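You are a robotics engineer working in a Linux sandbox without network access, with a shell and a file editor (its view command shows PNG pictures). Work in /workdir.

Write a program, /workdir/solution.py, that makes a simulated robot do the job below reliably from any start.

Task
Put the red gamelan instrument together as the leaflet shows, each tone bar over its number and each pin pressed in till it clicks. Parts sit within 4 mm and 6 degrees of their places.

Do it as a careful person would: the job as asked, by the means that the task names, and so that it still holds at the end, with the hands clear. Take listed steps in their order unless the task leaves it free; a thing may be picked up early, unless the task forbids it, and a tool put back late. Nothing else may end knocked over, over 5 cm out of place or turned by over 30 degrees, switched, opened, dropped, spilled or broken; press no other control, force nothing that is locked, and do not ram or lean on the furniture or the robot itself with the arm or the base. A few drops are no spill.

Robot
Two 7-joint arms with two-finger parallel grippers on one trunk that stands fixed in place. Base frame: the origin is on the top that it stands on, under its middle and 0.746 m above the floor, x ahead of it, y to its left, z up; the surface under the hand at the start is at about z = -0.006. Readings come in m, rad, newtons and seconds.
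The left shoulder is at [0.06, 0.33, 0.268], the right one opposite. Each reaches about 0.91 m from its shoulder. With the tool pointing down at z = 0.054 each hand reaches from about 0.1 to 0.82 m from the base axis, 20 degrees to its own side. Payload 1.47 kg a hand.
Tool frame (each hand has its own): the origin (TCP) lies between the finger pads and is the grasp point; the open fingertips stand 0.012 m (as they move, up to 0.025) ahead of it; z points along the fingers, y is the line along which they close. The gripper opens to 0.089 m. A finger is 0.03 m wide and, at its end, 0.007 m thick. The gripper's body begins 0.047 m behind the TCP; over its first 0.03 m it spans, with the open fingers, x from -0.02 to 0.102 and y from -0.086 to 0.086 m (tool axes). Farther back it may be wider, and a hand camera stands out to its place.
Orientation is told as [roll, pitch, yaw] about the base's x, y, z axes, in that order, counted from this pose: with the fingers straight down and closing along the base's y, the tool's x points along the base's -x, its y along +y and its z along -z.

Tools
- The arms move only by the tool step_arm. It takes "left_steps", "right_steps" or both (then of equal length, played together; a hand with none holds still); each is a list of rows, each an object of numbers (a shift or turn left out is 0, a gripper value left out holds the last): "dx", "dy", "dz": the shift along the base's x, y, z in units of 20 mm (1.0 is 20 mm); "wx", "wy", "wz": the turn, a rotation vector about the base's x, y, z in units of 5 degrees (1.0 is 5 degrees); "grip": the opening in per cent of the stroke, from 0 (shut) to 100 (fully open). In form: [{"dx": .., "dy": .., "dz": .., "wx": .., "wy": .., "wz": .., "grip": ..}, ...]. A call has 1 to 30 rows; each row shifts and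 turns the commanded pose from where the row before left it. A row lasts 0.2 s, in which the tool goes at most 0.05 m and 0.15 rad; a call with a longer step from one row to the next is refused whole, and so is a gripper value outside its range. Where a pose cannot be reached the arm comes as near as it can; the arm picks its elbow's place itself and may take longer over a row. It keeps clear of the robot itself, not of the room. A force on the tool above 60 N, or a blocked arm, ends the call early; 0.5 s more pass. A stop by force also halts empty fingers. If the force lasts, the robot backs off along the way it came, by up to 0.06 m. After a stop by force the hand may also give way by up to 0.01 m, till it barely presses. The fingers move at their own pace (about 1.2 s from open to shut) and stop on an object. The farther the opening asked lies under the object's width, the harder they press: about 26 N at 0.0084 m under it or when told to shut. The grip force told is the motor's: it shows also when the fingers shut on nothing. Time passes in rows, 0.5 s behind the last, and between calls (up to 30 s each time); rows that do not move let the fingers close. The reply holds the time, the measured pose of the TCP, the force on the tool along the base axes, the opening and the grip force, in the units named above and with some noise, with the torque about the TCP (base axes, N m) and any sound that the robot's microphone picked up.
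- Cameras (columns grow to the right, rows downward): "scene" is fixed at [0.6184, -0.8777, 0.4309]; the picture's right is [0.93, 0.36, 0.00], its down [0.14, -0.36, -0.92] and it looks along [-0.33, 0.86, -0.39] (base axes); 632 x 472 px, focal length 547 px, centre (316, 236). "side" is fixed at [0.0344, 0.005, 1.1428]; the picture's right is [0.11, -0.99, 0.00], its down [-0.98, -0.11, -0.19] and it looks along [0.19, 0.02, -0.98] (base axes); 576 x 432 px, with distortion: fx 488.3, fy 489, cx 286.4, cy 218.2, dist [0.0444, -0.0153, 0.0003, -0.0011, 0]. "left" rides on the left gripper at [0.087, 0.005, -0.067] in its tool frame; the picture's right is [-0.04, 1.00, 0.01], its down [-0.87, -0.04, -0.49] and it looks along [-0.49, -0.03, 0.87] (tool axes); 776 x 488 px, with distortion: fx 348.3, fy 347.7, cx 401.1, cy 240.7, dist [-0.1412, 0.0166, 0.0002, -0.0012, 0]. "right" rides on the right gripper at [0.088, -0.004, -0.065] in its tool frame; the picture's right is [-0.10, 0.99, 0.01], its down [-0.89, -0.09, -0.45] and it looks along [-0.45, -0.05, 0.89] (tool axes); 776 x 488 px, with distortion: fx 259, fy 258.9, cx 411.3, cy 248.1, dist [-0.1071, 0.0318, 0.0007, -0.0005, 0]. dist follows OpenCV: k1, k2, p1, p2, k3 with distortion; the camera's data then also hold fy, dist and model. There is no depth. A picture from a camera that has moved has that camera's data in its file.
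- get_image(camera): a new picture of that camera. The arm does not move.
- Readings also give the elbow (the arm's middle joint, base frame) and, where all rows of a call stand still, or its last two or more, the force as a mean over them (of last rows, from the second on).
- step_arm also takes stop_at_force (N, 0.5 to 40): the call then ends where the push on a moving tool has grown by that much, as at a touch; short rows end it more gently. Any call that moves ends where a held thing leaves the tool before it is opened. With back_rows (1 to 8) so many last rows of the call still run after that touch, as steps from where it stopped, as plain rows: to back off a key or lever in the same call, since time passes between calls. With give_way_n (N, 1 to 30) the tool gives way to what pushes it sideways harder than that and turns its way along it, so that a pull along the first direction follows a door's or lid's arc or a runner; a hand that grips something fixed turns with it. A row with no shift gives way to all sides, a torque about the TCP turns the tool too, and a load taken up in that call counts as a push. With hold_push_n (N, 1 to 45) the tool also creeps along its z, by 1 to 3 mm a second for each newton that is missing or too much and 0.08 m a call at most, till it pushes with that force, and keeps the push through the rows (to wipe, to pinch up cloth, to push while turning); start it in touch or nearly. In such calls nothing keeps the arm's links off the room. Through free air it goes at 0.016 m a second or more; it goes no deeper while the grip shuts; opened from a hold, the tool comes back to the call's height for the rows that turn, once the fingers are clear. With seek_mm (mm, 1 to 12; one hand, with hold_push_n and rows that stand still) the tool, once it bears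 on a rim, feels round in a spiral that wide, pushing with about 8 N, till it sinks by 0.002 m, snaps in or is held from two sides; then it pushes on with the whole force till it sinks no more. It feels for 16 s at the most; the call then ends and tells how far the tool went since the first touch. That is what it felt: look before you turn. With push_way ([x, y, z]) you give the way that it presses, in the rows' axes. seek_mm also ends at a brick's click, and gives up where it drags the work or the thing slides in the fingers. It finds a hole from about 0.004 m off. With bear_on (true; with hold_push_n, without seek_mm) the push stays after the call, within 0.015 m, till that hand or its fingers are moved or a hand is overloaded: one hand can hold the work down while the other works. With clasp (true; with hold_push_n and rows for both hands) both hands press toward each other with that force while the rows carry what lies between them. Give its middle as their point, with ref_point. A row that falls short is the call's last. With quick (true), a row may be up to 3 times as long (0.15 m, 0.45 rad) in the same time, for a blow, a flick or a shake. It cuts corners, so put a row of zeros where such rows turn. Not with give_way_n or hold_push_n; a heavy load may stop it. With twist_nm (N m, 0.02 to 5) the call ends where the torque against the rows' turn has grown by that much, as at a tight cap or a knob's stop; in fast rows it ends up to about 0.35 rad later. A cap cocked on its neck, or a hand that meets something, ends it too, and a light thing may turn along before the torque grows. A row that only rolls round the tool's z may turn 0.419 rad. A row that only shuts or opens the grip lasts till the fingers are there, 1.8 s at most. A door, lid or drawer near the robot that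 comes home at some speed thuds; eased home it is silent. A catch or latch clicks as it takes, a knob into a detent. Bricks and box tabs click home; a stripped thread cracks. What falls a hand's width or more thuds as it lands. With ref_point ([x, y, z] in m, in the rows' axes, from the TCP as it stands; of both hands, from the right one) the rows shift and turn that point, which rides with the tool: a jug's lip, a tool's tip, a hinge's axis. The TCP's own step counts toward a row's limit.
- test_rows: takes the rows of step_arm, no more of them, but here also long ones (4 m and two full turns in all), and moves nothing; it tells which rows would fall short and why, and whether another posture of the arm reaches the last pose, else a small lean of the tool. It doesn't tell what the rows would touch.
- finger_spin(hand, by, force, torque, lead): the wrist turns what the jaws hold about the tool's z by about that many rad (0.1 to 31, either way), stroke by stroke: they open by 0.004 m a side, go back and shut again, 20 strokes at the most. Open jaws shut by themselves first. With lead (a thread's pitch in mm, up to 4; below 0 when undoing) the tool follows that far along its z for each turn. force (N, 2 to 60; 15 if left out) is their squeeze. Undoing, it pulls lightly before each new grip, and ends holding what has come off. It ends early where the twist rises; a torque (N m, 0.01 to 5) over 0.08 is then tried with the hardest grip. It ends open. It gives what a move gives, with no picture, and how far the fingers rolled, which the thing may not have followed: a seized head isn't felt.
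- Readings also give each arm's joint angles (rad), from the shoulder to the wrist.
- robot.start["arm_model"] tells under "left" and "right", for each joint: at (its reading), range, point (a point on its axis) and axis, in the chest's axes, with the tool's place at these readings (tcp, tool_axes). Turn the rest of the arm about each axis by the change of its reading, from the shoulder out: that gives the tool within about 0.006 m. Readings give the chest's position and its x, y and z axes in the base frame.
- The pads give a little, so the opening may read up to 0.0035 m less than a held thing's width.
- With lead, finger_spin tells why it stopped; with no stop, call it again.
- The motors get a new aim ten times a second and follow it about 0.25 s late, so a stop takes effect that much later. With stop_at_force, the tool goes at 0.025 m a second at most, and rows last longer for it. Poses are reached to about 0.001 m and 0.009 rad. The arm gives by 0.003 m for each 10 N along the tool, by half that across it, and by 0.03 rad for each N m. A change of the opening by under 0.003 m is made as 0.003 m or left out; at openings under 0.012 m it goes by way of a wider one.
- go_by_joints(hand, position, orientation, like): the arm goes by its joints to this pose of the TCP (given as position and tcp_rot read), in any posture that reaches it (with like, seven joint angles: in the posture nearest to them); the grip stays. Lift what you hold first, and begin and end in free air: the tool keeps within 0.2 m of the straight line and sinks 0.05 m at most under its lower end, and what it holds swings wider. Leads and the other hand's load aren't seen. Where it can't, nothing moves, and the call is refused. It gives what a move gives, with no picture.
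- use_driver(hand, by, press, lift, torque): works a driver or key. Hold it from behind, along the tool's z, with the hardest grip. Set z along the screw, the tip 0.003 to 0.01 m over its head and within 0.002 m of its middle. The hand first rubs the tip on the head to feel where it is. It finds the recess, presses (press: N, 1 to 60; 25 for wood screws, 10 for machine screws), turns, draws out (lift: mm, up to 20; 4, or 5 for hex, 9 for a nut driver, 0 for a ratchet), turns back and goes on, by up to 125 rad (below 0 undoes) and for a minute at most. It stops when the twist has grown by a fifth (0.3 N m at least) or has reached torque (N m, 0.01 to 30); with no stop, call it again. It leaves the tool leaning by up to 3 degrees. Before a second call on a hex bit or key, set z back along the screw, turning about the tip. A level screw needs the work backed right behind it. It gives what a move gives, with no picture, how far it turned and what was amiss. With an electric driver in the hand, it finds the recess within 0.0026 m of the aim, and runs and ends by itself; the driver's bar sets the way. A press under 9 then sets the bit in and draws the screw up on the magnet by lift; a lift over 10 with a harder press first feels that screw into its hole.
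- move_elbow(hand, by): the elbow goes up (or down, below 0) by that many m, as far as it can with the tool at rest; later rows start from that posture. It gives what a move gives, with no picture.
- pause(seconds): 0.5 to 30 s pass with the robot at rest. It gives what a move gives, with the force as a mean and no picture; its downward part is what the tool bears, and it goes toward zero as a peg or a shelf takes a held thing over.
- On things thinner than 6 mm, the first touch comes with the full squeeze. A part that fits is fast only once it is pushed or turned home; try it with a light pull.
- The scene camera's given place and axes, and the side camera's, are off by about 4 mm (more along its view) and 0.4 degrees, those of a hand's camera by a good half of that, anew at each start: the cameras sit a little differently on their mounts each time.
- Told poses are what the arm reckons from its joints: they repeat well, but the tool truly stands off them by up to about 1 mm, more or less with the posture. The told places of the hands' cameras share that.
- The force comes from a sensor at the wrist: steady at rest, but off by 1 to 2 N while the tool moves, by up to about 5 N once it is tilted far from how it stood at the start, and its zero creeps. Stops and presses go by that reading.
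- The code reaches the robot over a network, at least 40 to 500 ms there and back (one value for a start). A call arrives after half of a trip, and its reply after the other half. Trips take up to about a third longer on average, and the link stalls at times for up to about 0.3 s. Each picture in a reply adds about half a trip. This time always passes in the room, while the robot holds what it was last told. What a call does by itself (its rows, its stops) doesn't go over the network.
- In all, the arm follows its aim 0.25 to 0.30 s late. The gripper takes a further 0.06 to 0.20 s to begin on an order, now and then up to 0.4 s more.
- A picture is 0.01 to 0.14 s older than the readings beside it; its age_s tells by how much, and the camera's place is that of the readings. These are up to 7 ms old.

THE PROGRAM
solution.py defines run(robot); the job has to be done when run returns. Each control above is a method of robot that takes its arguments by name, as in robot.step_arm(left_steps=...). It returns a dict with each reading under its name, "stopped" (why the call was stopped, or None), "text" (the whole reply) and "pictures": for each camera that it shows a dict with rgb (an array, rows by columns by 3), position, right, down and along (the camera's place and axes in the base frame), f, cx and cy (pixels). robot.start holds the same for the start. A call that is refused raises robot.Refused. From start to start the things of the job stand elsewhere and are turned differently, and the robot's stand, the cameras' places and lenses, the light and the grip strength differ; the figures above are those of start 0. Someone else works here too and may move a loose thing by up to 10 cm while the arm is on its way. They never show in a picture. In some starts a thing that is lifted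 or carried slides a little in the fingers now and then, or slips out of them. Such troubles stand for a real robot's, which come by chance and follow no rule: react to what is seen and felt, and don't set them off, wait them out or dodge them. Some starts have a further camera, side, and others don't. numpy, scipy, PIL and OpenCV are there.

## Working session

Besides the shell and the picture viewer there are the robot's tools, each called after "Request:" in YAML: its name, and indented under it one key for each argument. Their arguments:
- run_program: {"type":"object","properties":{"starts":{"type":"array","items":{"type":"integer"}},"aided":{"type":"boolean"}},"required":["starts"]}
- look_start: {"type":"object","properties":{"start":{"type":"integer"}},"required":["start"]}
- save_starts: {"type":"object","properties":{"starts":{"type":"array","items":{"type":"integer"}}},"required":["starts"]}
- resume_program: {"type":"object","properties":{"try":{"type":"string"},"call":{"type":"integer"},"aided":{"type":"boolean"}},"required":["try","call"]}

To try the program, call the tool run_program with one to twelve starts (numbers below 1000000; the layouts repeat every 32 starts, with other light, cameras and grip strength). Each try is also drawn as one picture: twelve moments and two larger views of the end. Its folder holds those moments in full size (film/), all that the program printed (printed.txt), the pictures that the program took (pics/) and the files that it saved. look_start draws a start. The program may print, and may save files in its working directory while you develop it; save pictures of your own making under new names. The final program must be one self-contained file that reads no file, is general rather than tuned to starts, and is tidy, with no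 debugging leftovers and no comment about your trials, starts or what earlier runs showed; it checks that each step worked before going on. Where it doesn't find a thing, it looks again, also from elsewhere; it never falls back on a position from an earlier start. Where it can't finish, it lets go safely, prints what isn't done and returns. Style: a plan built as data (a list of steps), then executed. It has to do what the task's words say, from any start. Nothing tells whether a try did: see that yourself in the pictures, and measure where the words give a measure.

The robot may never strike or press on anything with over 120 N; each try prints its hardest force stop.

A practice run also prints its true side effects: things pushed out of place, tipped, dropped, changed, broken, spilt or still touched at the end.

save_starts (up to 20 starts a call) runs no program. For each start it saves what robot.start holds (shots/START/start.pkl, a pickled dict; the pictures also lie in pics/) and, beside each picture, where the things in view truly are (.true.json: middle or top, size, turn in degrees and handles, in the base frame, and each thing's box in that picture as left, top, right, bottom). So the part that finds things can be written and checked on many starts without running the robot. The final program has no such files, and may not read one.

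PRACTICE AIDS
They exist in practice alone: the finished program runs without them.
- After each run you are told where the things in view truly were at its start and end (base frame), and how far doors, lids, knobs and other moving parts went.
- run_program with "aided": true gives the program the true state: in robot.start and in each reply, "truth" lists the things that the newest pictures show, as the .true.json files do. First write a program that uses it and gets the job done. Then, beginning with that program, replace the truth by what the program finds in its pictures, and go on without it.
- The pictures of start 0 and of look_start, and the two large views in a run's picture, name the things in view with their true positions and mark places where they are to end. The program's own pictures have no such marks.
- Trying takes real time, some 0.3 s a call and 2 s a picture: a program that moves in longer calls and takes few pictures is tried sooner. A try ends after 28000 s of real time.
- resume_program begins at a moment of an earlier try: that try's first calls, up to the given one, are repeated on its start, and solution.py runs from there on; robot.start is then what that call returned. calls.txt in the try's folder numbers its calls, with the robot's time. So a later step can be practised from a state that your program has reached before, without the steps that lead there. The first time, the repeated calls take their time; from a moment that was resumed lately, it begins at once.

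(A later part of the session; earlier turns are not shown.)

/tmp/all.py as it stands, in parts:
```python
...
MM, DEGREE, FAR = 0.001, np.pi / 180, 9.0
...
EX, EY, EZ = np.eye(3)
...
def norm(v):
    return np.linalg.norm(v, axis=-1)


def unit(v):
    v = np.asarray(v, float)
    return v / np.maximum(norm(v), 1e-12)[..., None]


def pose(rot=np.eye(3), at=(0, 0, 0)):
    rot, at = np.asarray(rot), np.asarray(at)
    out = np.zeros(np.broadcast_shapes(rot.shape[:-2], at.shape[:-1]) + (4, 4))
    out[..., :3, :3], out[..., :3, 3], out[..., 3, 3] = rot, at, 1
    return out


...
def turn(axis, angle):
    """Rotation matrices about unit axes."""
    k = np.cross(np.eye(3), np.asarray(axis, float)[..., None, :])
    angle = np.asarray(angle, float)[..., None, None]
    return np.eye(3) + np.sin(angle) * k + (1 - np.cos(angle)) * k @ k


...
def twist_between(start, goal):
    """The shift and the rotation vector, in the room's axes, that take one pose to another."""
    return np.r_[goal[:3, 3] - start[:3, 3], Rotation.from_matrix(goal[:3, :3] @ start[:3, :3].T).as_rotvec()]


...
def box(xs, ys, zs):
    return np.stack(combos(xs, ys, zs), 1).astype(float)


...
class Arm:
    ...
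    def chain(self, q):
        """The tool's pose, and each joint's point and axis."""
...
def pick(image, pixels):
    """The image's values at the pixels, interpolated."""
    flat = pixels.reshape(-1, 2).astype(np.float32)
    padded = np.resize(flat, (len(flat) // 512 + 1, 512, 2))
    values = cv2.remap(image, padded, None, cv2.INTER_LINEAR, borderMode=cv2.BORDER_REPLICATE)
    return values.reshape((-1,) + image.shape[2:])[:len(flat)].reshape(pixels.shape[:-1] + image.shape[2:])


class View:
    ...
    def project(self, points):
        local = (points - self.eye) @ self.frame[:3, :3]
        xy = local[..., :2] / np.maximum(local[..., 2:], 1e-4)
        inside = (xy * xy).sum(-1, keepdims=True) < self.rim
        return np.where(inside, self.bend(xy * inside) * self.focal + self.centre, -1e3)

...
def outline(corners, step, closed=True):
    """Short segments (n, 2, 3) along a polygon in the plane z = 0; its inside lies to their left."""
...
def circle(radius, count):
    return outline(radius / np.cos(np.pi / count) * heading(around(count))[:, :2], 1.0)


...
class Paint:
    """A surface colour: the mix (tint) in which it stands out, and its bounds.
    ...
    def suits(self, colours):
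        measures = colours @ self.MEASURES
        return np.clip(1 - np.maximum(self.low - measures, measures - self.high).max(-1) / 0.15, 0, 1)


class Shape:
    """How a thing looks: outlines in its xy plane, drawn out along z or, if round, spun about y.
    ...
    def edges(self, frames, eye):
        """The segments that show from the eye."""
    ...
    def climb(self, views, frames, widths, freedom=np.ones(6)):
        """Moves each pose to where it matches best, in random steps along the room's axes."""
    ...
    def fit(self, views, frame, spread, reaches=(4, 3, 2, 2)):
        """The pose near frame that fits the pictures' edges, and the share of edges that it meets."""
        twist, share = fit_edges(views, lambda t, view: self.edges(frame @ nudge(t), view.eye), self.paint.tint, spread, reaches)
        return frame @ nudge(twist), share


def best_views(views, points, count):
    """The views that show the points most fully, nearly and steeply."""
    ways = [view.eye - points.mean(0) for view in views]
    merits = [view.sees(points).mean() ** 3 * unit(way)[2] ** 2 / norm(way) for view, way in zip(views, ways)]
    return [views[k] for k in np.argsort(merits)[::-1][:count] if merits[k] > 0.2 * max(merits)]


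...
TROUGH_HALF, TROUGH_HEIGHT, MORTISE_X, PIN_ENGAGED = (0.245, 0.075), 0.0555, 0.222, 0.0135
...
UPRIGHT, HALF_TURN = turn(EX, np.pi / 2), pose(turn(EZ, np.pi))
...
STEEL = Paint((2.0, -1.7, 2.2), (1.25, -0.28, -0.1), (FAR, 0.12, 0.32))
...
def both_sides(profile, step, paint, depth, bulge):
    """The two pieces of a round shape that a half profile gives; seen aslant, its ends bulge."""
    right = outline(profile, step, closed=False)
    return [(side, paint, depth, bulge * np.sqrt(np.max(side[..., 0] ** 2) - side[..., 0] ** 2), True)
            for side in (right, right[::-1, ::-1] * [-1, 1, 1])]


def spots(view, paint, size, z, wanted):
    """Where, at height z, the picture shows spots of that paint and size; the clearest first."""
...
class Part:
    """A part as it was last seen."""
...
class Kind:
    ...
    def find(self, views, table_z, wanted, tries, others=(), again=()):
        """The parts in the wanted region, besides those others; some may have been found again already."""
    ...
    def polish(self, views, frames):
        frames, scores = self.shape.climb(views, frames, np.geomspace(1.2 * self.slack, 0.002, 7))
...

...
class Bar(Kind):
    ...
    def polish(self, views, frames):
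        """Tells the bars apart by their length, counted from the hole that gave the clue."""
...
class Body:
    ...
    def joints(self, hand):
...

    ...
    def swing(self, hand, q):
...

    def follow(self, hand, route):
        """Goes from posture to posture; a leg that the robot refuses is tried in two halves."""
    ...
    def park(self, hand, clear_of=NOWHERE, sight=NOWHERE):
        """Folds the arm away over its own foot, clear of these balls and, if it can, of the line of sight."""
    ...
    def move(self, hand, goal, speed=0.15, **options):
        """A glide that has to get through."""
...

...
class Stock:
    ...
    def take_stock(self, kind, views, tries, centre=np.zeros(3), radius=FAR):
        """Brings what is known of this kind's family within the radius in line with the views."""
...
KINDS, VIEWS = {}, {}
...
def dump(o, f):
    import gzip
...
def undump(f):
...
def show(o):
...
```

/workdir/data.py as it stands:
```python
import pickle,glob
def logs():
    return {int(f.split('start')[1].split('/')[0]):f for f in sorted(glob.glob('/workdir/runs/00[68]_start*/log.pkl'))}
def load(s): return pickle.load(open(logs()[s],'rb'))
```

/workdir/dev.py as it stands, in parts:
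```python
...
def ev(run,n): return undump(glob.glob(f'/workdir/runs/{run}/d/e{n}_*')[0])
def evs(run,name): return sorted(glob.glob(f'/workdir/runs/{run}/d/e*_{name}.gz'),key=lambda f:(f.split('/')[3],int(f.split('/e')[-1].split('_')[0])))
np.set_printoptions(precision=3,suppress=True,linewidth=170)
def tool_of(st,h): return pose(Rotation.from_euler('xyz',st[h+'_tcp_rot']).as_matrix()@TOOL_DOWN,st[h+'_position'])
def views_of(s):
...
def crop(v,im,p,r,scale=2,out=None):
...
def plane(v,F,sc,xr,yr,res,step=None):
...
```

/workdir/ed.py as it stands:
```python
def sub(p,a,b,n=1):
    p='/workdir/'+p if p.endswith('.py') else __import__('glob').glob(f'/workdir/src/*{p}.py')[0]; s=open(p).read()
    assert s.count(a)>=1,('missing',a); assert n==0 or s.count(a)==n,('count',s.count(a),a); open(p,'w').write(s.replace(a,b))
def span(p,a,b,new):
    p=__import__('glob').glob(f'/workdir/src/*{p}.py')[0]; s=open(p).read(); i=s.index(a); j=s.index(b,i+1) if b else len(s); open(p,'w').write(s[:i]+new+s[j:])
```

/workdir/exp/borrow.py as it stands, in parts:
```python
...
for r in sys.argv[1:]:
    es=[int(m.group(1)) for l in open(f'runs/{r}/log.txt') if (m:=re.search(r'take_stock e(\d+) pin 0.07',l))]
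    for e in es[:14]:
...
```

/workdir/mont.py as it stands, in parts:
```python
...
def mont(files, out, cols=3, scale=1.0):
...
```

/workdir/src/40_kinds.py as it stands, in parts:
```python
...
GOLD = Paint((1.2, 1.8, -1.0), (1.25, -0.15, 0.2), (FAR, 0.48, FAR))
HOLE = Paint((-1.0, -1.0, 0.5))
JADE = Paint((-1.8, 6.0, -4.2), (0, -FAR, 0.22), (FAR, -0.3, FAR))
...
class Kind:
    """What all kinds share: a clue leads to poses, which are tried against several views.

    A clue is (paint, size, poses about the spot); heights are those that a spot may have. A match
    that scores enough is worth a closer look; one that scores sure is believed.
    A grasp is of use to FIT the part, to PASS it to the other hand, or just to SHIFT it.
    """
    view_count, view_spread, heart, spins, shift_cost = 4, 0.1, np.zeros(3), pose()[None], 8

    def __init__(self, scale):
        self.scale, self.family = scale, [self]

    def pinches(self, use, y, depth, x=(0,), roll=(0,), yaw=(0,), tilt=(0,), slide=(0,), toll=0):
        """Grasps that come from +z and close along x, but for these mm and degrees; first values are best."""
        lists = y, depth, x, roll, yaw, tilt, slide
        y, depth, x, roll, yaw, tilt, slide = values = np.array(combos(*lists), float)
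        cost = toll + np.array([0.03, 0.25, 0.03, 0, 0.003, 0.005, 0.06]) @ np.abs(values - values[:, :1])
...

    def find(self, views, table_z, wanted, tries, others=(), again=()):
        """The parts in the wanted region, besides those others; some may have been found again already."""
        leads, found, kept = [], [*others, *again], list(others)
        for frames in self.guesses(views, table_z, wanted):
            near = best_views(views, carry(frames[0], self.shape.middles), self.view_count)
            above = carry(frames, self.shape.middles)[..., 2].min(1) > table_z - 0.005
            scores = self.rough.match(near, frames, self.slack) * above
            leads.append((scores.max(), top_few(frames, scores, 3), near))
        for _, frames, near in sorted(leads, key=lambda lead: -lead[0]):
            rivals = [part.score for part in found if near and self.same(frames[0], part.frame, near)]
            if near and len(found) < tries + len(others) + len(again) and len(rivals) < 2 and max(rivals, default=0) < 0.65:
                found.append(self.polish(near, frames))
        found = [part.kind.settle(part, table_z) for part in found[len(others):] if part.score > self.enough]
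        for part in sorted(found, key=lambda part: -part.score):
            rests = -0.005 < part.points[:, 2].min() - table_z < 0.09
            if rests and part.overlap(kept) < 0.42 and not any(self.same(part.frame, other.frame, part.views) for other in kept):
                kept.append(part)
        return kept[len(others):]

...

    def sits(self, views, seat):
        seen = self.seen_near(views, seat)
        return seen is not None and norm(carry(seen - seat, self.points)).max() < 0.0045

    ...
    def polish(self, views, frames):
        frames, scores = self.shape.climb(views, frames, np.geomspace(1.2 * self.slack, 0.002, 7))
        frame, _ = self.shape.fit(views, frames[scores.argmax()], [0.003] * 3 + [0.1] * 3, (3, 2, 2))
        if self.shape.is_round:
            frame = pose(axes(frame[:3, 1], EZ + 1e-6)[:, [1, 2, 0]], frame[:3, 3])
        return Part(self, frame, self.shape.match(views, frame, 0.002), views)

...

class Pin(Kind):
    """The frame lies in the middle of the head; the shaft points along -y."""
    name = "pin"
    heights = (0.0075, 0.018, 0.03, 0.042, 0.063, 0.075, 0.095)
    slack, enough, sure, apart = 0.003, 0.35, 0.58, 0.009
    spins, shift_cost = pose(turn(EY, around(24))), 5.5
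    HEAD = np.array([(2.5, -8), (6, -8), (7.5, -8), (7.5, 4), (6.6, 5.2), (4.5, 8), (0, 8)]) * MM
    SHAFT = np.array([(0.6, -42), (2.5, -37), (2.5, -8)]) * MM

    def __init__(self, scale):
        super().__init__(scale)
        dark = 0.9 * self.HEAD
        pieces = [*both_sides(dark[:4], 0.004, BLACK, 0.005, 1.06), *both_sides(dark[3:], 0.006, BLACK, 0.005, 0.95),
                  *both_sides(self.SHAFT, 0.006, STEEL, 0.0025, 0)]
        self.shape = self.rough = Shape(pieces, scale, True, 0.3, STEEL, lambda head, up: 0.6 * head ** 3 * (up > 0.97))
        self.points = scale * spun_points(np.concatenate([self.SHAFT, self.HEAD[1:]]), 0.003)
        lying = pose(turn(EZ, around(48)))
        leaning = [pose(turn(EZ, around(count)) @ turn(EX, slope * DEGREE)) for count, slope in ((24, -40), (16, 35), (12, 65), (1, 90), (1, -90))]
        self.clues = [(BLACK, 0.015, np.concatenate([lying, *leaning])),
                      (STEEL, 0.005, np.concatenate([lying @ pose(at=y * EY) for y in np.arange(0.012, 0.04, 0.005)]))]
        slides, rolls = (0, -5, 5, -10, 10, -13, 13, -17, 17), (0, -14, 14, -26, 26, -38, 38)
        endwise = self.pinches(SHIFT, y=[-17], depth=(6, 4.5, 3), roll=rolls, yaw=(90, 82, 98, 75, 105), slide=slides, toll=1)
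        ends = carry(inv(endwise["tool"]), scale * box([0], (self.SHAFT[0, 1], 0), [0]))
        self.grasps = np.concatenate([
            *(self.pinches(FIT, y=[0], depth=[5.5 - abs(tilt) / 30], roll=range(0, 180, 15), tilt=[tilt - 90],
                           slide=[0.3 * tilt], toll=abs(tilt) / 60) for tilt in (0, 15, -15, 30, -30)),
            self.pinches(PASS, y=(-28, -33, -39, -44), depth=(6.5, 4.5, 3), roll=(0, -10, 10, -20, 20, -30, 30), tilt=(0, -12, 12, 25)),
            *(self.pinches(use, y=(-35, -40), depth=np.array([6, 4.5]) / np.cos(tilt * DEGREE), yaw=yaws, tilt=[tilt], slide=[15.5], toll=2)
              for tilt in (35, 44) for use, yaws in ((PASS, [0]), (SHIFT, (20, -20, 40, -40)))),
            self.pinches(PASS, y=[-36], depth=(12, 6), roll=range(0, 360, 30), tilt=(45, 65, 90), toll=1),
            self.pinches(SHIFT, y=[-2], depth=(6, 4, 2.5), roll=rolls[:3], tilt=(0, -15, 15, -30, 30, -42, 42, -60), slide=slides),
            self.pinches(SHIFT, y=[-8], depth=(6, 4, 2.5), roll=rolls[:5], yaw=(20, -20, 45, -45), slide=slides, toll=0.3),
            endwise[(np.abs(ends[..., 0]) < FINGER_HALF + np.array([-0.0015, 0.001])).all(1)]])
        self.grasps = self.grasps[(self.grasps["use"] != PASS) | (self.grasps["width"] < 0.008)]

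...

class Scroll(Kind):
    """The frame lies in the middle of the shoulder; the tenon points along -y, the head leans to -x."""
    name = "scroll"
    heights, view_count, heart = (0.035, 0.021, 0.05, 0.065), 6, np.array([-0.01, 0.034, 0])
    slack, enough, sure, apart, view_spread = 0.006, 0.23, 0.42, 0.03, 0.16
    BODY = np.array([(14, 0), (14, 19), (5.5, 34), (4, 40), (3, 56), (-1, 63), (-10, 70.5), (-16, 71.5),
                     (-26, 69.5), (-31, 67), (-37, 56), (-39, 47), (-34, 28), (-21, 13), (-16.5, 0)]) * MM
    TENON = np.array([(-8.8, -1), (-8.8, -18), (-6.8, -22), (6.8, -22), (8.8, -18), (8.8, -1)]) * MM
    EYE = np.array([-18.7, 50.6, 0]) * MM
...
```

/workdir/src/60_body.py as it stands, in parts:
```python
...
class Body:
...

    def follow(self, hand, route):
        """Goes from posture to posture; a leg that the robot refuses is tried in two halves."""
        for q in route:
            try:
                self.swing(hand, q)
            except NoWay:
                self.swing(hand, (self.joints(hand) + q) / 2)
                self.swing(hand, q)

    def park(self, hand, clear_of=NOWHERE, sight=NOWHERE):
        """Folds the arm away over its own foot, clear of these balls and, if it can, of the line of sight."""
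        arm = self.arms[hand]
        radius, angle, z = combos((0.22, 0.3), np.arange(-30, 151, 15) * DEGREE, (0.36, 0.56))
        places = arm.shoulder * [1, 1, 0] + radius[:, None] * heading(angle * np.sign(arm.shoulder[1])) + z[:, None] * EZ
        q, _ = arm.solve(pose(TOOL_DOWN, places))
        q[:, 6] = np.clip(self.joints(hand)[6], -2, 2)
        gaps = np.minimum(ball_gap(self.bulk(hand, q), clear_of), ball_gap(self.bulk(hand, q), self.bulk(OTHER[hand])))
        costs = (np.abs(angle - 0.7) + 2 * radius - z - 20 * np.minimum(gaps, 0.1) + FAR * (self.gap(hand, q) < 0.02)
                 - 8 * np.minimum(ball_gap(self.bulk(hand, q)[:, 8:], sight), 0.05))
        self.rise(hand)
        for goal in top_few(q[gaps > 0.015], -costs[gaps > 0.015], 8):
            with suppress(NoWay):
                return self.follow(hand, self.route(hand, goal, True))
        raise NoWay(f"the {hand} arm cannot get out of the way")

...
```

View /workdir/v/a.png

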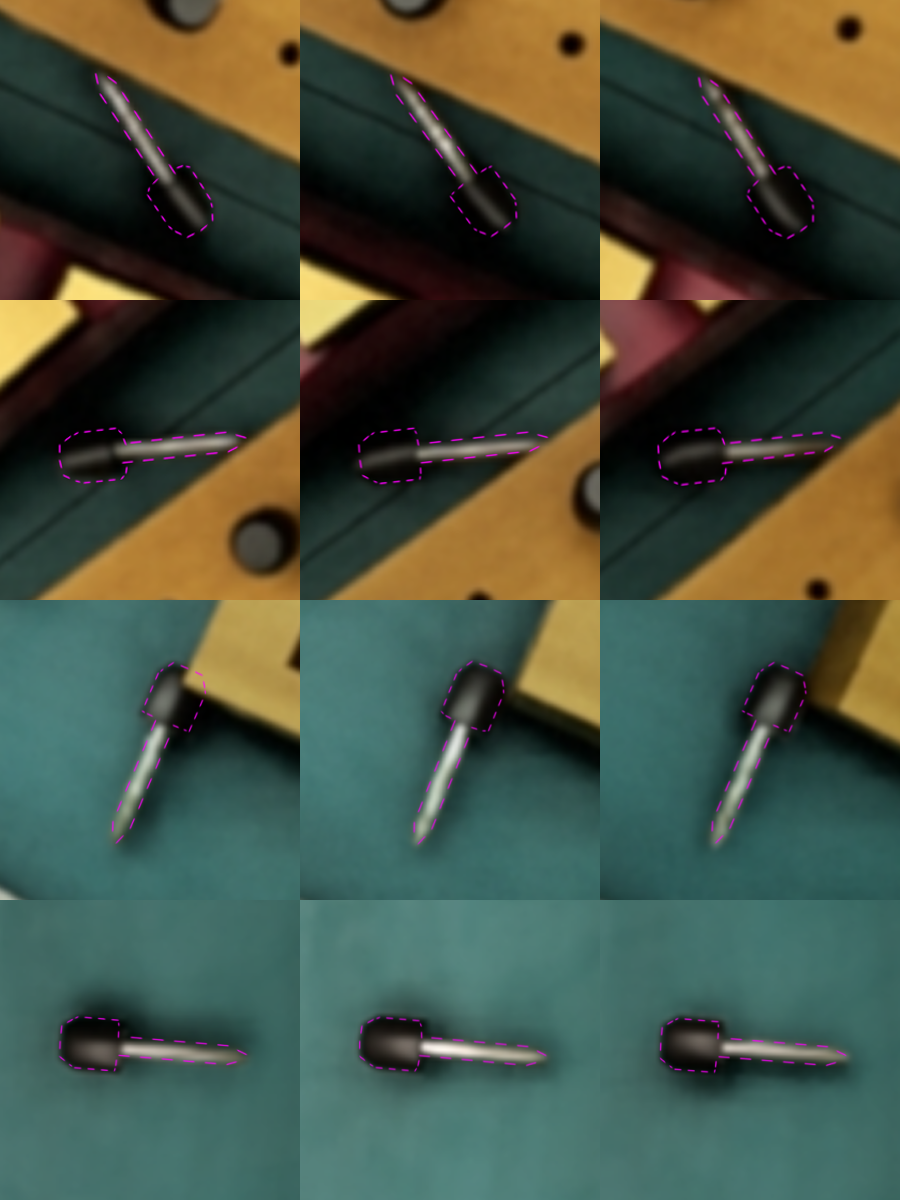

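```bash
cd /workdir && cat exp/c_len.py; cat > /tmp/t.py <<'E'
from dev import *
import re
np.set_printoptions(precision=2)
for r in ['022_start17','022_start24','022_start5','022_start7','020_start1','020_start3','020_start4','020_start5']:
    P={}; n=0
    for l in open(f'runs/{r}/log.txt'):
        if m:=re.search(r'\. ([lr]) (..) .*p \[([^\]]*)\]',l): P[m[1]]=np.array(m[3].split(),float).round().astype(int); n+=m[2]=='go'
        if 'REFUSED' in l:
            k=eval(l[l.index('{'):l.index('}')+1]); h=k['hand'][0]
            print(r,l.split()[0],h,P[h],'->',(np.array(k['position'])*1e3).astype(int),np.array(k['like']),'other',P.get('l' if h=='r' else 'r'),l[l.index('}')+2:].strip()[:28])
    print(r,n)
for e in (80,86,92):
    c=ev('022_start17',e); b=c['job'].body; print(b.joints('left'),b.joints('right'))
E
./py /tmp/t.py
```

```text
body, room, stock, planner = job.body, job.room, job.stock, job.planner
pin = plan[7].kind; allg = pin.grasps
pins = [p for p in stock.loose if p.kind is pin and p.score > 0.7]
def free(p):
    L = stock.loose; stock.loose = [x for x in L if x is not p and x.score > x.kind.sure]
    r = stock.elbow_room(p.centre + 0.035 * heading(around(8))[None]).min(); stock.loose = L
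    return r + 0.1 * min(room.leaflet.distance(p.centre), 0.12)
spot = max(pins, key=free).centre
for yaw, slide, depth, roll in [(90, 0, 6, 0), (90, 5, 6, 0), (90, 10, 6, 0), (90, 13, 6, 0), (96, 0, 6, 0), (102, 0, 6, 0), (90, 0, 3.5, 0), (90, 5, 6.8, 0)]:
    try:
        parts, views = stock.seek(pin, lambda p: 100 * norm(p.centre - spot)); part = min(parts, key=lambda p: norm(p.centre - spot)); spot = part.centre
        pin.grasps = pin.pinches(SHIFT, y=[-17], depth=[depth], yaw=[yaw], slide=[slide], roll=[roll])
        way = planner.choose(part, None, None); hand = way.hand; tool = part.frame @ way.grasp['tool']
        body.travel(hand, way.postures); body.grip(hand, way.opening); body.move(hand, backed(tool, 0.02)); job.creep(hand, tool, 4)
        ws = [body.grip(hand, 0)]; body.move(hand, shifted(tool, 0.012 * EZ), 0.03); body.look(hand); n0 = D.n
        for k in range(6):
            ws.append(body.opening(hand))
            if ws[-1] < 0.035: break
            body.step(hand, np.r_[0.015 * (-1) ** k * tool[:3, 0], 0, 0, 0], 0.2); body.call('pause', seconds=4)
        body.look(hand); print(yaw, slide, depth, 'pics', n0, D.n, (np.array(ws) * 1e3).round(1), 'F', body.now[hand + '_gripper_force'])
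        job.creep(hand, tool, 3); body.grip(hand, body.opening(hand) + 0.01); body.rise(hand)
    except Setback as e: print(yaw, slide, depth, e)
022_start17 [322 l [ 540 -157  173] -> [381 -67 168] [ 0.85 -0.01  0.    2.41  1.56  0.37  0.94] other [ 216 -485  560] it found no way there; nothi
022_start17 [323 l [ 540 -157  173] -> [ 423 -209  212] [ 0.82  0.43  0.01  1.67  0.77  0.86 -0.8 ] other [ 216 -485  560] it found no way there; nothi
022_start17 [344 r [138 101 175] -> [383  66 169] [ 0.85 -0.01  0.    2.4   1.39  0.38  1.03] other [250 440 560] it found no way there; nothi
022_start17 [345 r [138 101 175] -> [220 132 177] [ 0.99 -0.02  0.13  2.33  0.7   0.66 -0.46] other [250 440 560] it found no way there; nothi
022_start17 [956 r [ 394 -219  176] -> [105 173 210] [ 1.3   0.02  0.    2.17  0.72  0.88 -1.72] other [273 387 560] it found no way there; nothi
022_start17 [958 r [369 -44 218] -> [105 173 210] [ 1.3   0.02  0.    2.17  0.72  0.88 -1.72] other [273 387 560] it found no way there; nothi
022_start17 [1056 r [ 309 -299  552] -> [ 215 -485  559] [-0.79 -0.5   0.    1.48 -0.    2.17 -2.  ] other [273 387 560] it found no way there; nothi
022_start17 437
022_start24 [389 r [ 401 -168  202] -> [ 215 -485  559] [-0.78 -0.5   0.    1.48  0.    2.17  0.9 ] other [378 -87 194] it found no way there; nothi
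022_start24 [527 l [ 64 100 234] -> [-16 288 640] [ 2.26 -1.39  0.01  1.93  0.12  1.58 -2.49] other [ 250 -440  560] it found no way there; nothi
022_start24 [529 l [-40  95 437] -> [-16 288 640] [ 2.26 -1.39  0.01  1.93  0.12  1.58 -2.49] other [ 250 -440  560] it found no way there; nothi
022_start24 [709 r [ 217 -485  560] -> [ -83 -293  644] [-0.51 -1.62 -0.02  1.55 -0.12  1.93 -1.27] other [406  34 211] it found no way there; nothi
022_start24 [711 r [  93 -381  647] -> [ -83 -293  644] [-0.51 -1.62 -0.02  1.55 -0.12  1.93 -1.27] other [406  34 211] it found no way there; nothi
022_start24 [939 l [542 406 182] -> [159 275 166] [ 0.17 -1.    0.    2.93  0.15  1.59 -2.52] other [ 537 -224  193] it found no way there; nothi
022_start24 [941 l [357 323 183] -> [159 275 166] [ 0.17 -1.    0.    2.93  0.15  1.59 -2.52] other [ 537 -224  193] it found no way there; nothi
022_start24 [980 l [488 114 206] -> [354 238 168] [ 0.22 -0.9   0.    3.12  0.7   0.46 -0.32] other [ 537 -224  193] it found no way there; nothi
022_start24 [982 l [420 153 223] -> [354 238 168] [ 0.22 -0.9   0.    3.12  0.7   0.46 -0.32] other [ 537 -224  193] it found no way there; nothi
022_start24 372
022_start5 190
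022_start7 158
020_start1 148
020_start3 [17 r [303  95 200] -> [104 115 278] [ 1.57  0.24  0.    1.57 -0.18  1.73  2.63] other [273 387 360] it found no way there; nothi
020_start3 [19 r [200 121 233] -> [104 115 278] [ 1.57  0.24  0.    1.57 -0.18  1.73  2.63] other [273 387 360] it found no way there; nothi
020_start3 [819 l [216 485 559] -> [556 123 196] [ 0.49  0.56  0.    1.34 -0.21  1.6   2.65] other [ 440 -294  198] it found no way there; nothi
020_start3 [987 l [215 486 560] -> [307 234 184] [ 0.09 -0.06  0.    2.3   0.3   1.61 -2.59] other [ 216 -486  560] it found no way there; nothi
020_start3 245
020_start4 267
020_start5 134
[ 0.78  0.86  0.02  0.93 -0.02  1.35 -2.53] [-0.78 -0.51 -0.    1.48  0.    2.17 -0.89]
[-0.55 -0.5   0.01  1.48  0.01  2.17 -1.81] [ 1.13 -0.04  0.26  2.25  0.02  0.93 -1.95]
[-0.53 -0.5   0.01  1.48  0.    2.17 -1.82] [ 1.23 -0.68  0.04  2.79  0.03  1.04  1.42]
```

```bash
cd /workdir && cat > exp/pinset.py <<'E'
# re-run pin looks; pinset.py part(0/1) out
from dev import *
import re; out=[]; t0=time.time()
runs=sorted(os.path.basename(r) for r in glob.glob('runs/0[12][0-9]_*') if r.split('/')[-1][:3] in os.environ.get('R','018 020 022').split())[int(sys.argv[1])::2]
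for r in runs:
    es=[2]+[int(m.group(1)) for l in open(f'runs/{r}/log.txt') if (m:=re.search(r'take_stock e(\d+) pin 0.07',l))]
    es=es[:9]+es[9::3][:12]+{'018_start0':[172,225,231,256,262],'018_start24':[147],'018_start12':[188]}.get(r,[])
    for e in sorted(set(es)):
        c=ev(r,e); st=c['job'].stock; st.loose=[]; f=st.take_stock(*c['args'])
        out.append((r,e,[(p.centre,p.score,p.frame[:3,1]) for p in f],[np.array(t['centre']) for t in c['truth'] or [] if 'pin' in t['name']],c['args'][3] if e!=2 else None,st.room.table_z,[p.centre for p in st.room.seated]))
        for k in list(VIEWS):
            if int(k.split('/v')[-1][:-4])>45 or r+'/' not in k: del VIEWS[k]
pickle.dump(out,open(f'/tmp/pins_{sys.argv[2]}{sys.argv[1]}.pkl','wb')); print(len(out),time.time()-t0)
E
cat > exp/pincmp.py <<'E'
import pickle,sys,numpy as np
L=lambda t:sum((pickle.load(open(f'/tmp/pins_{t}{k}.pkl','rb')) for k in (0,1)),[])
n=np.linalg.norm
for tag in sys.argv[1:]:
  A=L(tag); good={}
  for r,e,F,T,c,z,S in A+L('a'): good.setdefault(r,[]).extend(p for p,s,_ in F if s>0.74 and p[2]-z<0.012)
  for over in (0,1):
    real,fake,miss=[],[],[]
    for r,e,F,T,c,z,S in A:
        if (e==2)!=over: continue
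        nm=r.replace('start','')+f':{e}'
        for p,s,a in F: (real if min([n(p-t) for t in T+good[r]]+[1])<0.0045 else fake).append((round(float(s),2),nm,tuple((p*1e3).astype(int).tolist()),round(float(a[2]),1)))
        miss+=[(nm,tuple((t*1e3).astype(int).tolist())) for t in T if (over or n((t-c)[:2])<0.05) and min([n(p-t) for p,_,_ in F]+[1])>0.0045 and min([n(p-t) for p in S]+[1])>0.005]
    f=lambda X:' '.join(str(x).replace(' ','').replace("'",'') for x in X)
    print(tag,'over' if over else 'close',len(real),'real, median',np.median([x[0] for x in real]),'lowest',f(sorted(real)[:9])); print('   fake',len(fake),f(sorted(fake)[::-1][:10])); print('   miss',f(miss))
E
(./py exp/pinset.py 0 a & sleep 1; ./py exp/pinset.py 1 a; wait); python3 exp/pincmp.py a
```

```text
91 179.05694961547852
96 223.86648035049438
a close 161 real, median 0.9 lowest (0.47,022_17:151,(435,-114,-2),0.0) (0.71,020_4:61,(482,-84,6),0.0) (0.72,020_3:65,(193,-52,0),-0.0) (0.73,022_7:67,(502,57,1),-0.0) (0.74,018_24:74,(522,203,3),0.0) (0.75,022_17:64,(419,-439,-2),-0.0) (0.76,018_0:124,(416,49,2),-0.0) (0.76,018_0:68,(538,-329,2),0.0) (0.76,018_12:171,(280,-71,6),0.0)
   fake 78 (0.78,018_0:124,(419,46,13),-0.6) (0.76,018_0:104,(420,46,14),-0.7) (0.66,018_0:143,(111,74,18),-0.8) (0.63,022_17:103,(510,36,-2),0.0) (0.61,022_17:95,(510,36,-2),-0.0) (0.6,018_24:147,(449,122,23),1.0) (0.57,018_0:172,(111,73,17),-0.8) (0.52,022_17:115,(428,-121,-3),-0.1) (0.52,018_0:225,(140,-100,18),-0.8) (0.51,020_3:90,(513,209,0),0.0)
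   miss (018_0:143,(98,76,21)) (018_0:172,(98,76,21)) (018_0:225,(128,-106,21)) (018_0:231,(394,93,69)) (018_0:256,(394,93,69)) (018_0:262,(394,93,69)) (022_17:115,(469,-90,21)) (022_17:115,(436,-115,-2)) (022_17:130,(469,-90,21)) (022_17:130,(436,-115,-2)) (022_17:144,(468,-101,21)) (022_17:144,(435,-115,-2)) (022_17:151,(468,-101,21)) (022_17:158,(467,-101,21)) (022_17:158,(435,-115,-2))
a over 80 real, median 0.875 lowest (0.59,018_0:2,(539,-328,4),-0.0) (0.61,020_4:2,(483,-84,6),0.0) (0.68,018_0:2,(595,385,2),0.0) (0.69,022_17:2,(436,-115,-2),0.0) (0.7,018_0:2,(415,49,2),-0.0) (0.7,020_1:2,(438,487,1),-0.0) (0.71,018_14:2,(566,-205,3),-0.0) (0.71,022_17:2,(420,-439,-2),-0.0) (0.74,020_5:2,(462,17,4),-0.0)
   fake 44 (0.76,018_0:2,(419,46,14),-0.6) (0.54,020_3:2,(571,455,11),-0.2) (0.52,018_12:2,(542,412,39),-0.0) (0.49,020_4:2,(600,259,23),-0.0) (0.49,020_1:2,(604,400,10),-0.0) (0.49,018_12:2,(374,122,49),1.0) (0.48,018_0:2,(592,273,17),-0.0) (0.46,022_24:2,(33,248,83),0.2) (0.46,018_14:2,(438,-274,19),-1.0) (0.46,018_14:2,(433,-216,19),-1.0)
   miss (022_17:2,(475,-90,21))
```

```bash
cd /workdir && cat > /tmp/t.py <<'E'
from dev import *
ims=[]; last=None
for f in evs('022_start17','*'):
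    if not ('carry_out' in f or 'hand_over' in f): continue
    c=undump(f); t=[t for t in c['truth'] if 'pin' in t['name'] and abs(t['centre'][2]-0.021)<0.003]
    if t and t[0]['centre']!=last: last=t[0]['centre']; print(f.split('/')[-1],c['n'],last,t[0]['yaw'])
c=ev('022_start17',2); room=c['job'].room
for e in (2,103,115,198):
    c=ev('022_start17',e); v=best_views(c['args'][1],box((0.44,0.52),(-0.25,-0.05),[0.02]),1)[0]
    ims.append(plane(v,pose(turn(EZ,-np.pi/2),(0.47,-0.14,room.table_z+0.026)),1,(-200,200),(-100,110),0.7))
mont(ims,'v/a.png',2)
E
./py /tmp/t.py; ./lg 022_start17 484 489 150;  ./lg 022_start17 584 588 150; ./lg 022_start17 668 671 150
```

```text
e5_carry_out.gz 39 [0.475, -0.09, 0.021] -84.0
e38_carry_out.gz 160 [0.47, -0.094, 0.021] -84.0
e45_carry_out.gz 185 [0.47, -0.093, 0.021] -84.0
e74_carry_out.gz 302 [0.487, -0.084, 0.024] -145.0
e80_hand_over.gz 321 [0.469, -0.09, 0.021] -80.0
e135_carry_out.gz 672 [0.468, -0.101, 0.021] -66.0
e157_carry_out.gz 873 [0.467, -0.101, 0.021] -67.0
e167_carry_out.gz 948 [0.468, -0.107, 0.021] -66.0
[484 922s] l st [0.1 -0.2 -107.9] sf=6.0 p [528.6 -47.9 65.4] F [0.8 -0.3 0.1] w 16.8
[486 924s] l st [0. -0.3 -49.2] sf=4.0 p [528.5 -48.2 16.9] F [0.3 -0.1 0. ] w 16.8
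[487 926s] l st [0 0 0] p [528.6 -48.2 17. ] F [0.3 -0.2 0. ] w 4.3
[488 928s] l st [0. 0. 30.] sf=40 p [528.2 -47.9 47.3] F [0.2 -0.1 -0.4] w 4.3
[489 929s] l st [0. 0. 126.3] p [528.4 -48. 173.5] F [0.3 0. -0.4] w 4.3
[489 929s] >> hand_over e112 left
[584 1078s] l st [0 0 0] p [445.8 -116.8 173.6] F [0. 0.4 -0.1] w 54.8
[585 1083s] l st [0.2 -0.1 -108.7] sf=6.0 p [446.1 -117.4 67.5] F [-0.2 -0.6 2.6] w 54.8
[587 1084s] l st [-0.1 0.5 -52.6] sf=4.0 p [445.8 -116.9 67.6] F [0. 0. 1.4] w 54.8 TOUCH
[588 1087s] l st [-0.5 -0.1 50. ] sf=20 p [445.6 -116.7 117.7] F [0.3 0.3 -0.2] w 54.8
[588 1087s] !! pick_up e123 the fingers did not get hold of the pin
[588 1087s] !! carry_out e114 the fingers did not get hold of the pin
[668 1206s] l st [-0.4 -0.1 -115.5] sf=6.0 p [461.7 -60.5 58.5] F [-0.1 0. -0.5] w 12.9
[670 1209s] l st [-14.5 -31.7 -36.5] sf=4.0 p [455.9 -75.2 44.9] F [-0.2 -0.2 2.5] w 12.9 TOUCH
[671 1211s] l st [14.7 31.5 36. ] sf=20 p [471. -42.6 79.6] F [0. -0.1 -0.5] w 12.9
[671 1211s] !! pick_up e134 the fingers did not get hold of the pin
[671 1211s] !! carry_out e124 the fingers did not get hold of the pin
```

View /workdir/v/a.png

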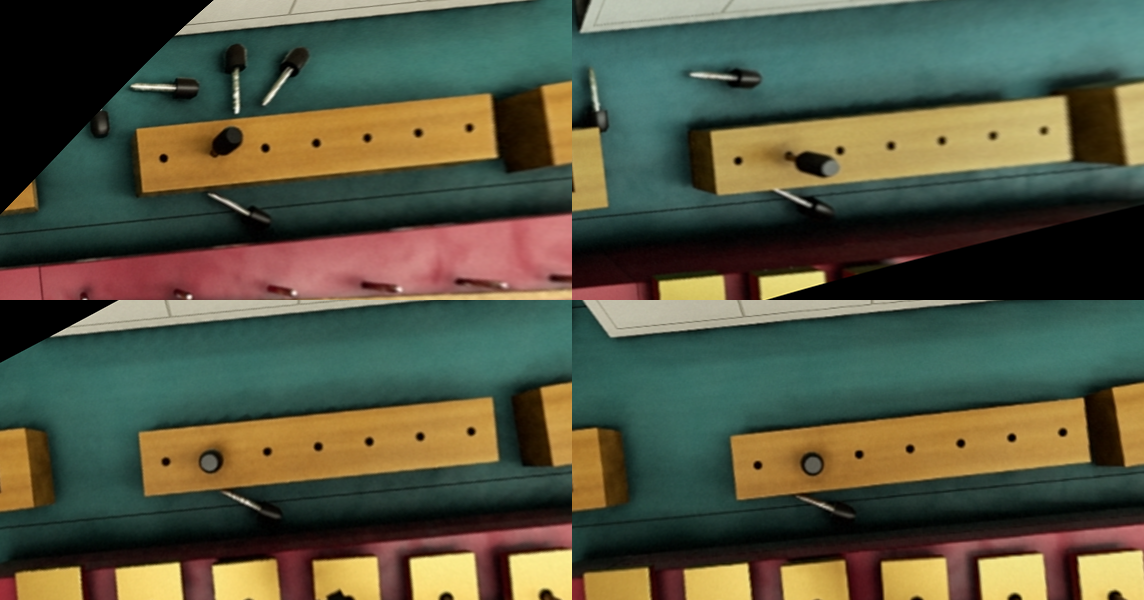

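```bash
cd /workdir && cat > /tmp/e.py <<'E'
from ed import *
span('body','    def follow(self','    def park(','''    def follow(self, hand, route):
        """Goes from posture to posture; where the robot won't go by its joints, the tool glides along the same way."""
        for q in route:
            try:
                self.swing(hand, q)
            except NoWay:
                for tool in self.arms[hand].chain(np.linspace(self.joints(hand), q, 6)[1:])[0]:
                    self.move(hand, tool)
                    if norm(twist_between(self.tool(hand), tool) * np.repeat([1, 0.1], 3)) > 0.01:
                        raise

''')
sub('kinds','''HOLE = Paint(''','''KNOB = Paint((-1.5, 0, 1.2), (0, -0.33, -0.12), (1.25, 0.45, 0.45))
HOLE = Paint(''')
sub('kinds','''    view_count, view_spread, heart, spins, shift_cost = 4, 0.1, np.zeros(3), pose()[None], 8
''','''    view_count, view_spread, heart, spins, shift_cost, freedom = 4, 0.1, np.zeros(3), pose()[None], 8, np.ones(6)
''')
sub('kinds','''        frames, scores = self.shape.climb(views, frames, np.geomspace(1.2 * self.slack, 0.002, 7))
        frame, _ = self.shape.fit(views, frames[scores.argmax()], [0.003] * 3 + [0.1] * 3, (3, 2, 2))''',
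'''        frames, scores = self.shape.climb(views, frames, np.geomspace(1.2 * self.slack, 0.002, 7), self.freedom)
        frame, _ = self.shape.fit(views, frames[scores.argmax()], 1e-6 + self.freedom * np.repeat([0.003, 0.1], 3), (3, 2, 2))''')
sub('kinds','''class Pin(Kind):''','''class Knob(Kind):
    """The head of a pin that stands in a hole, in wood or brass; nothing else of the pin shows then."""
    heights, freedom = (0.042, 0.036, 0.049, 0.078, 0.086, 0.094), np.array([1, 1, 1, 0, 0, 0])
    slack, enough, apart = 0.003, 0.6, 0.009

    def __init__(self, scale):
        super().__init__(scale)
        self.shape = self.rough = Shape([(arc - 0.002 * EZ, KNOB, 0.0017, 0.006, True) for arc in np.split(circle(0.0072, 16), 4)], scale)
        self.points, self.clues = self.shape.middles, [(Paint(KNOB.tint), 0.015, pose()[None])]


class Pin(Kind):''')
sub('kinds','''Shape(pieces, scale, True, 0.3, STEEL, lambda head, up: 0.6 * head ** 3 * (up > 0.97))''','''Shape(pieces, scale, True, 0.3)
        self.knob = Knob(scale)''')
sub('kinds','''                  *both_sides(self.SHAFT, 0.006, STEEL, 0.0025, 0)]''','''                  *both_sides(self.SHAFT, 0.006, STEEL, 0.0025, 0),
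                  (outline([(-MM, -0.04), (MM, -0.04)], 1, closed=False), STEEL, 0.003, 0, True)]''')
span('kinds','''    def sits(self, views, seat):
        """A pin need''','class Scroll','''    def find(self, views, table_z, wanted, tries, others=(), again=()):
        standing = [Part(self, knob.frame @ pose(UPRIGHT), knob.score, knob.views) for knob in self.knob.find(views, table_z, wanted, tries, others)]
        return standing + super().find(views, table_z, wanted, tries, [*others, *standing], again)

    def shows(self, view, frame):
        return super().shows(view, frame) or (frame[2, 1] > 0.99 and self.knob.shows(view, pose(at=frame[:3, 3])))

    def sits(self, views, seat):
        """A pin need not be pressed home yet."""
        knob = self.knob.polish(views, pose(at=seat[:3, 3] + box([0], [0], (0, 0.007, 0.014))))
        return knob.score > 0.5 and norm(knob.frame[:3, 3] - seat[:3, 3]) < PIN_ENGAGED * self.scale


''')
E
PYTHONPATH=. python3 /tmp/e.py; ./py exp/tk.py 022_start17:115 130 144 022_start24:86 018_start24:147 018_start12:188 | cut -c1-170
```

```text
022_start17:115 true [ 436. -115.   -2.] 90 154.0
    <pin [ 435.45 -115.06   -2.01] 0.56> [-0.  0.  1.] [ 0.33  0.86 -0.36  0.47  0.94  0.88  0.91  0.95  0.95  0.96  0.88  0.95  0.95  0.95]
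130 true [469. -90.  21.] 8 -80.0
    <pin [ 435.9  -115.81   -2.01] 0.53> [-0. -0.  1.] [ 0.35  0.92 -0.61  0.51  0.92  0.76  0.53  0.95  0.95  0.95  0.91  0.95  0.95  0.95]
144 true [ 435. -115.   -2.] 90 157.0
    <pin [ 427.78 -122.03   -2.01] 0.55> [ 0. -0.  1.] [0.36 0.52 0.35 0.48 0.2  0.35 0.9  0.95 0.87 0.8  0.96 0.56 0.69 0.93]
    <pin [572.54  56.33  25.35] 0.36> [-0.    0.22  0.98] [ 0.6   0.54  0.76  0.   -0.16  0.5   0.78  0.82  0.59  0.77  0.    0.66  0.67  0.87]
    <pin [450.33 124.33  20.04] 0.45> [ 0.  1. -0.] [ 0.95  0.95  0.95  0.94 -0.3  -0.16  0.01  0.42  0.43  0.89  0.96  0.08  0.08  0.24]
    <pin [ 460.65 -152.19   23.11] 0.37> [-0.  1. -0.] [ 0.95  0.95  0.92  0.95 -0.22 -0.28 -0.23  0.89  0.95  0.15  0.42  0.15  0.15  0.31]
```

View /workdir/v/a.png

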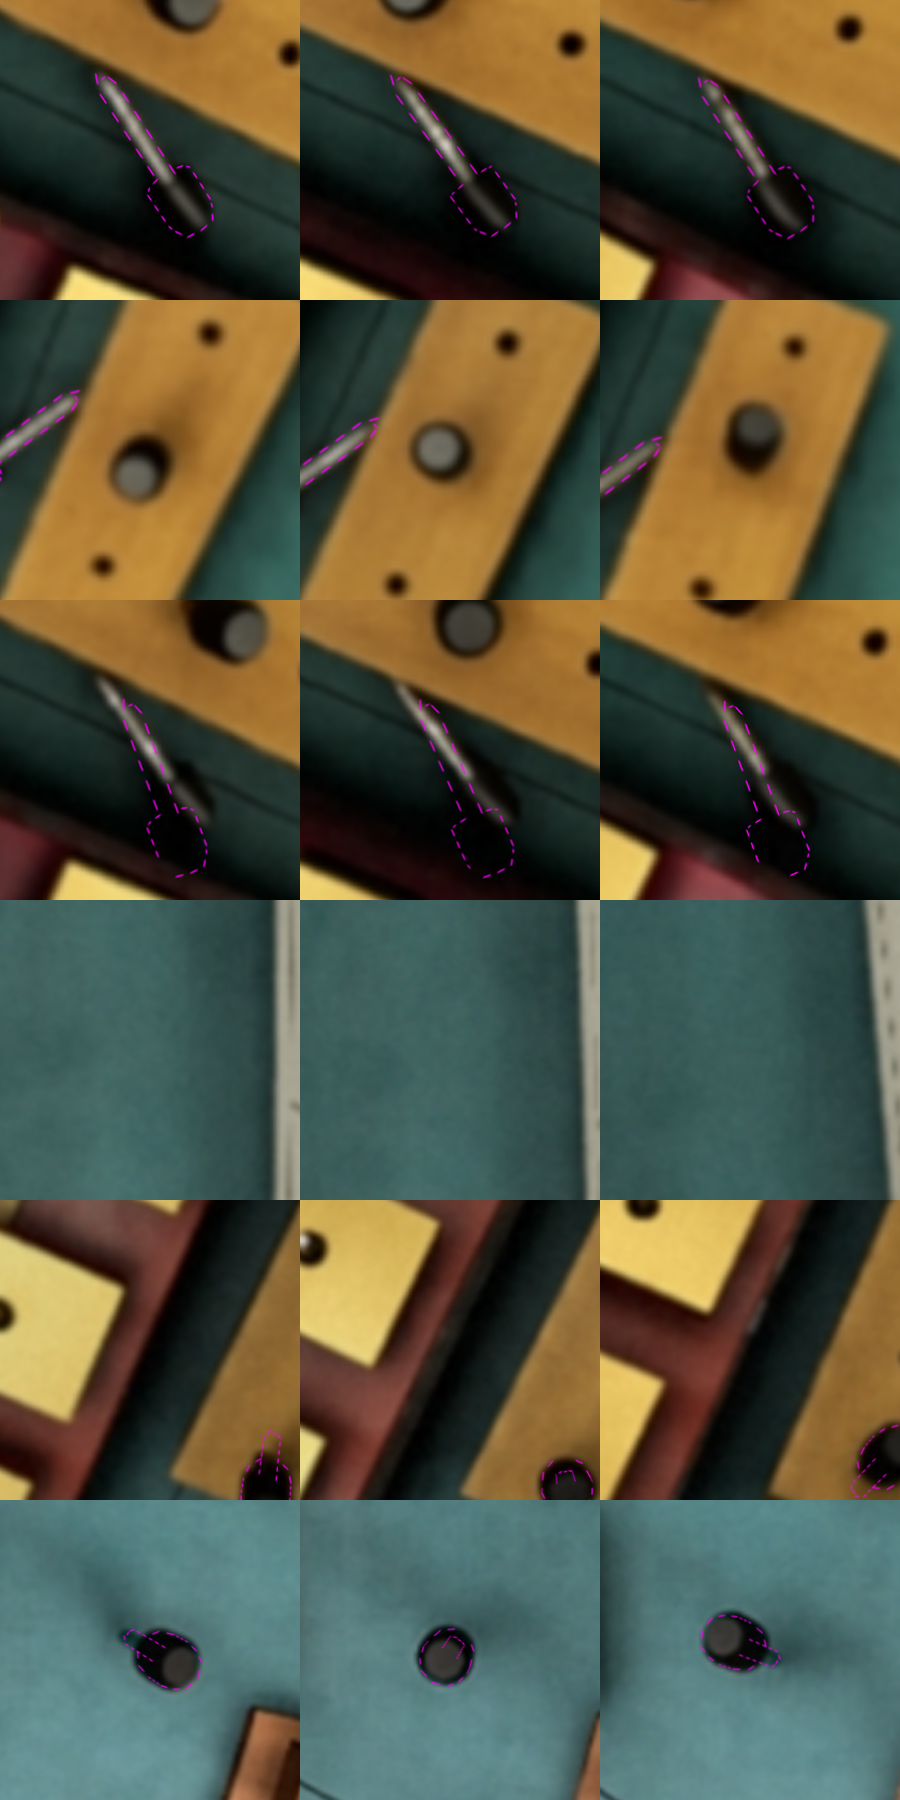

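```bash
cd /workdir && cat > exp/pinhard.py <<'E'
from dev import *
np.set_printoptions(precision=2); ims=[]
def pieces(sh,v,f,width=0.002):
    seg=sh.edges(f,v.eye); ends=v.project(seg); mid=ends.mean(1); al=ends[:,1]-ends[:,0]; zoom=v.focal[0]/norm(f[:3,3]-v.eye); o=unit(al)[:,::-1]*[-1,1]*zoom
    ins=pick(v.log,mid-o*np.minimum(width,sh.depth)[:,None]); con=((ins-pick(v.log,mid+o*width))*sh.paint.tint).sum(-1)
    return np.tanh(con)@sh.members,sh.paint.suits(ins)@sh.members,((ins@Paint.MEASURES).T@sh.members)[:,[0,2]].T.ravel()
for r,e,c0 in (('018_start24',147,(451,124,21)),('018_start12',188,(460,-152,23)),('022_start17',130,(469,-90,21))):
    c=ev(r,e); kind,views=c['args'][:2]; f=pose(at=np.array(c0)*MM+EZ*0.017*kind.scale); kind=kind.knob; kind.name='k'
    p=kind.polish(views,np.array([f]*6)); print(r,show(p))
    for v in views: print('    ',*pieces(kind.shape,v,f), len(spots(v,kind.clues[0][0],0.015,f[2,3],lambda q:norm((q-f[:3,3])[...,:2])<0.005))); ims.append(crop(v,over(v,[Part(kind,f)],6),f[:3,3],0.018,6,130))
mont(ims,'v/a.png',9)
E
./py exp/pinhard.py
```

```text
018_start24 <k [451.15 123.81  36.18] 0.50>
     [ 0.6   0.7   0.21 -0.09] [0.91 1.   1.   1.  ] [1.   0.36 0.36 1.05 0.17 0.16] 1
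     [0.67 0.68 0.74 0.75] [1. 1. 1. 1.] [1.05 0.23 0.34 1.03 0.24 0.25] 1
     [0.74 0.77 0.61 0.43] [0.9  0.99 0.75 0.25] [1.25 0.1  0.19 0.98 0.34 0.37] 1
018_start12 <k [ 460.78 -151.89   36.26] 0.10>
     [ 0.16  0.43 -0.14 -0.26] [1.   0.44 0.54 0.5 ] [ 0.95 -0.2   0.05  1.27 -0.1   0.07] 0
     [0.03 0.21 0.25 0.15] [1.   0.76 0.39 1.  ] [ 1.01 -0.09  0.07  1.27 -0.35  0.02] 0
     [-0.28  0.02  0.21  0.06] [0.3  0.43 0.96 1.  ] [ 1.35 -0.07  0.05  1.09 -0.29  0.11] 0
022_start17 <k [466.8  -90.53  43.74] 0.22>
     [0.22 0.43 0.65 0.3 ] [0.   0.58 0.14 0.  ] [1.33 0.34 0.71 1.49 0.12 0.2 ] 1
     [0.3  0.55 0.68 0.35] [0.12 0.13 0.   0.12] [1.37 0.3  0.58 1.54 0.05 0.11] 1
     [0.43 0.68 0.46 0.21] [0.   0.   0.54 0.  ] [1.52 0.24 0.46 1.09 0.4  0.44] 1
```

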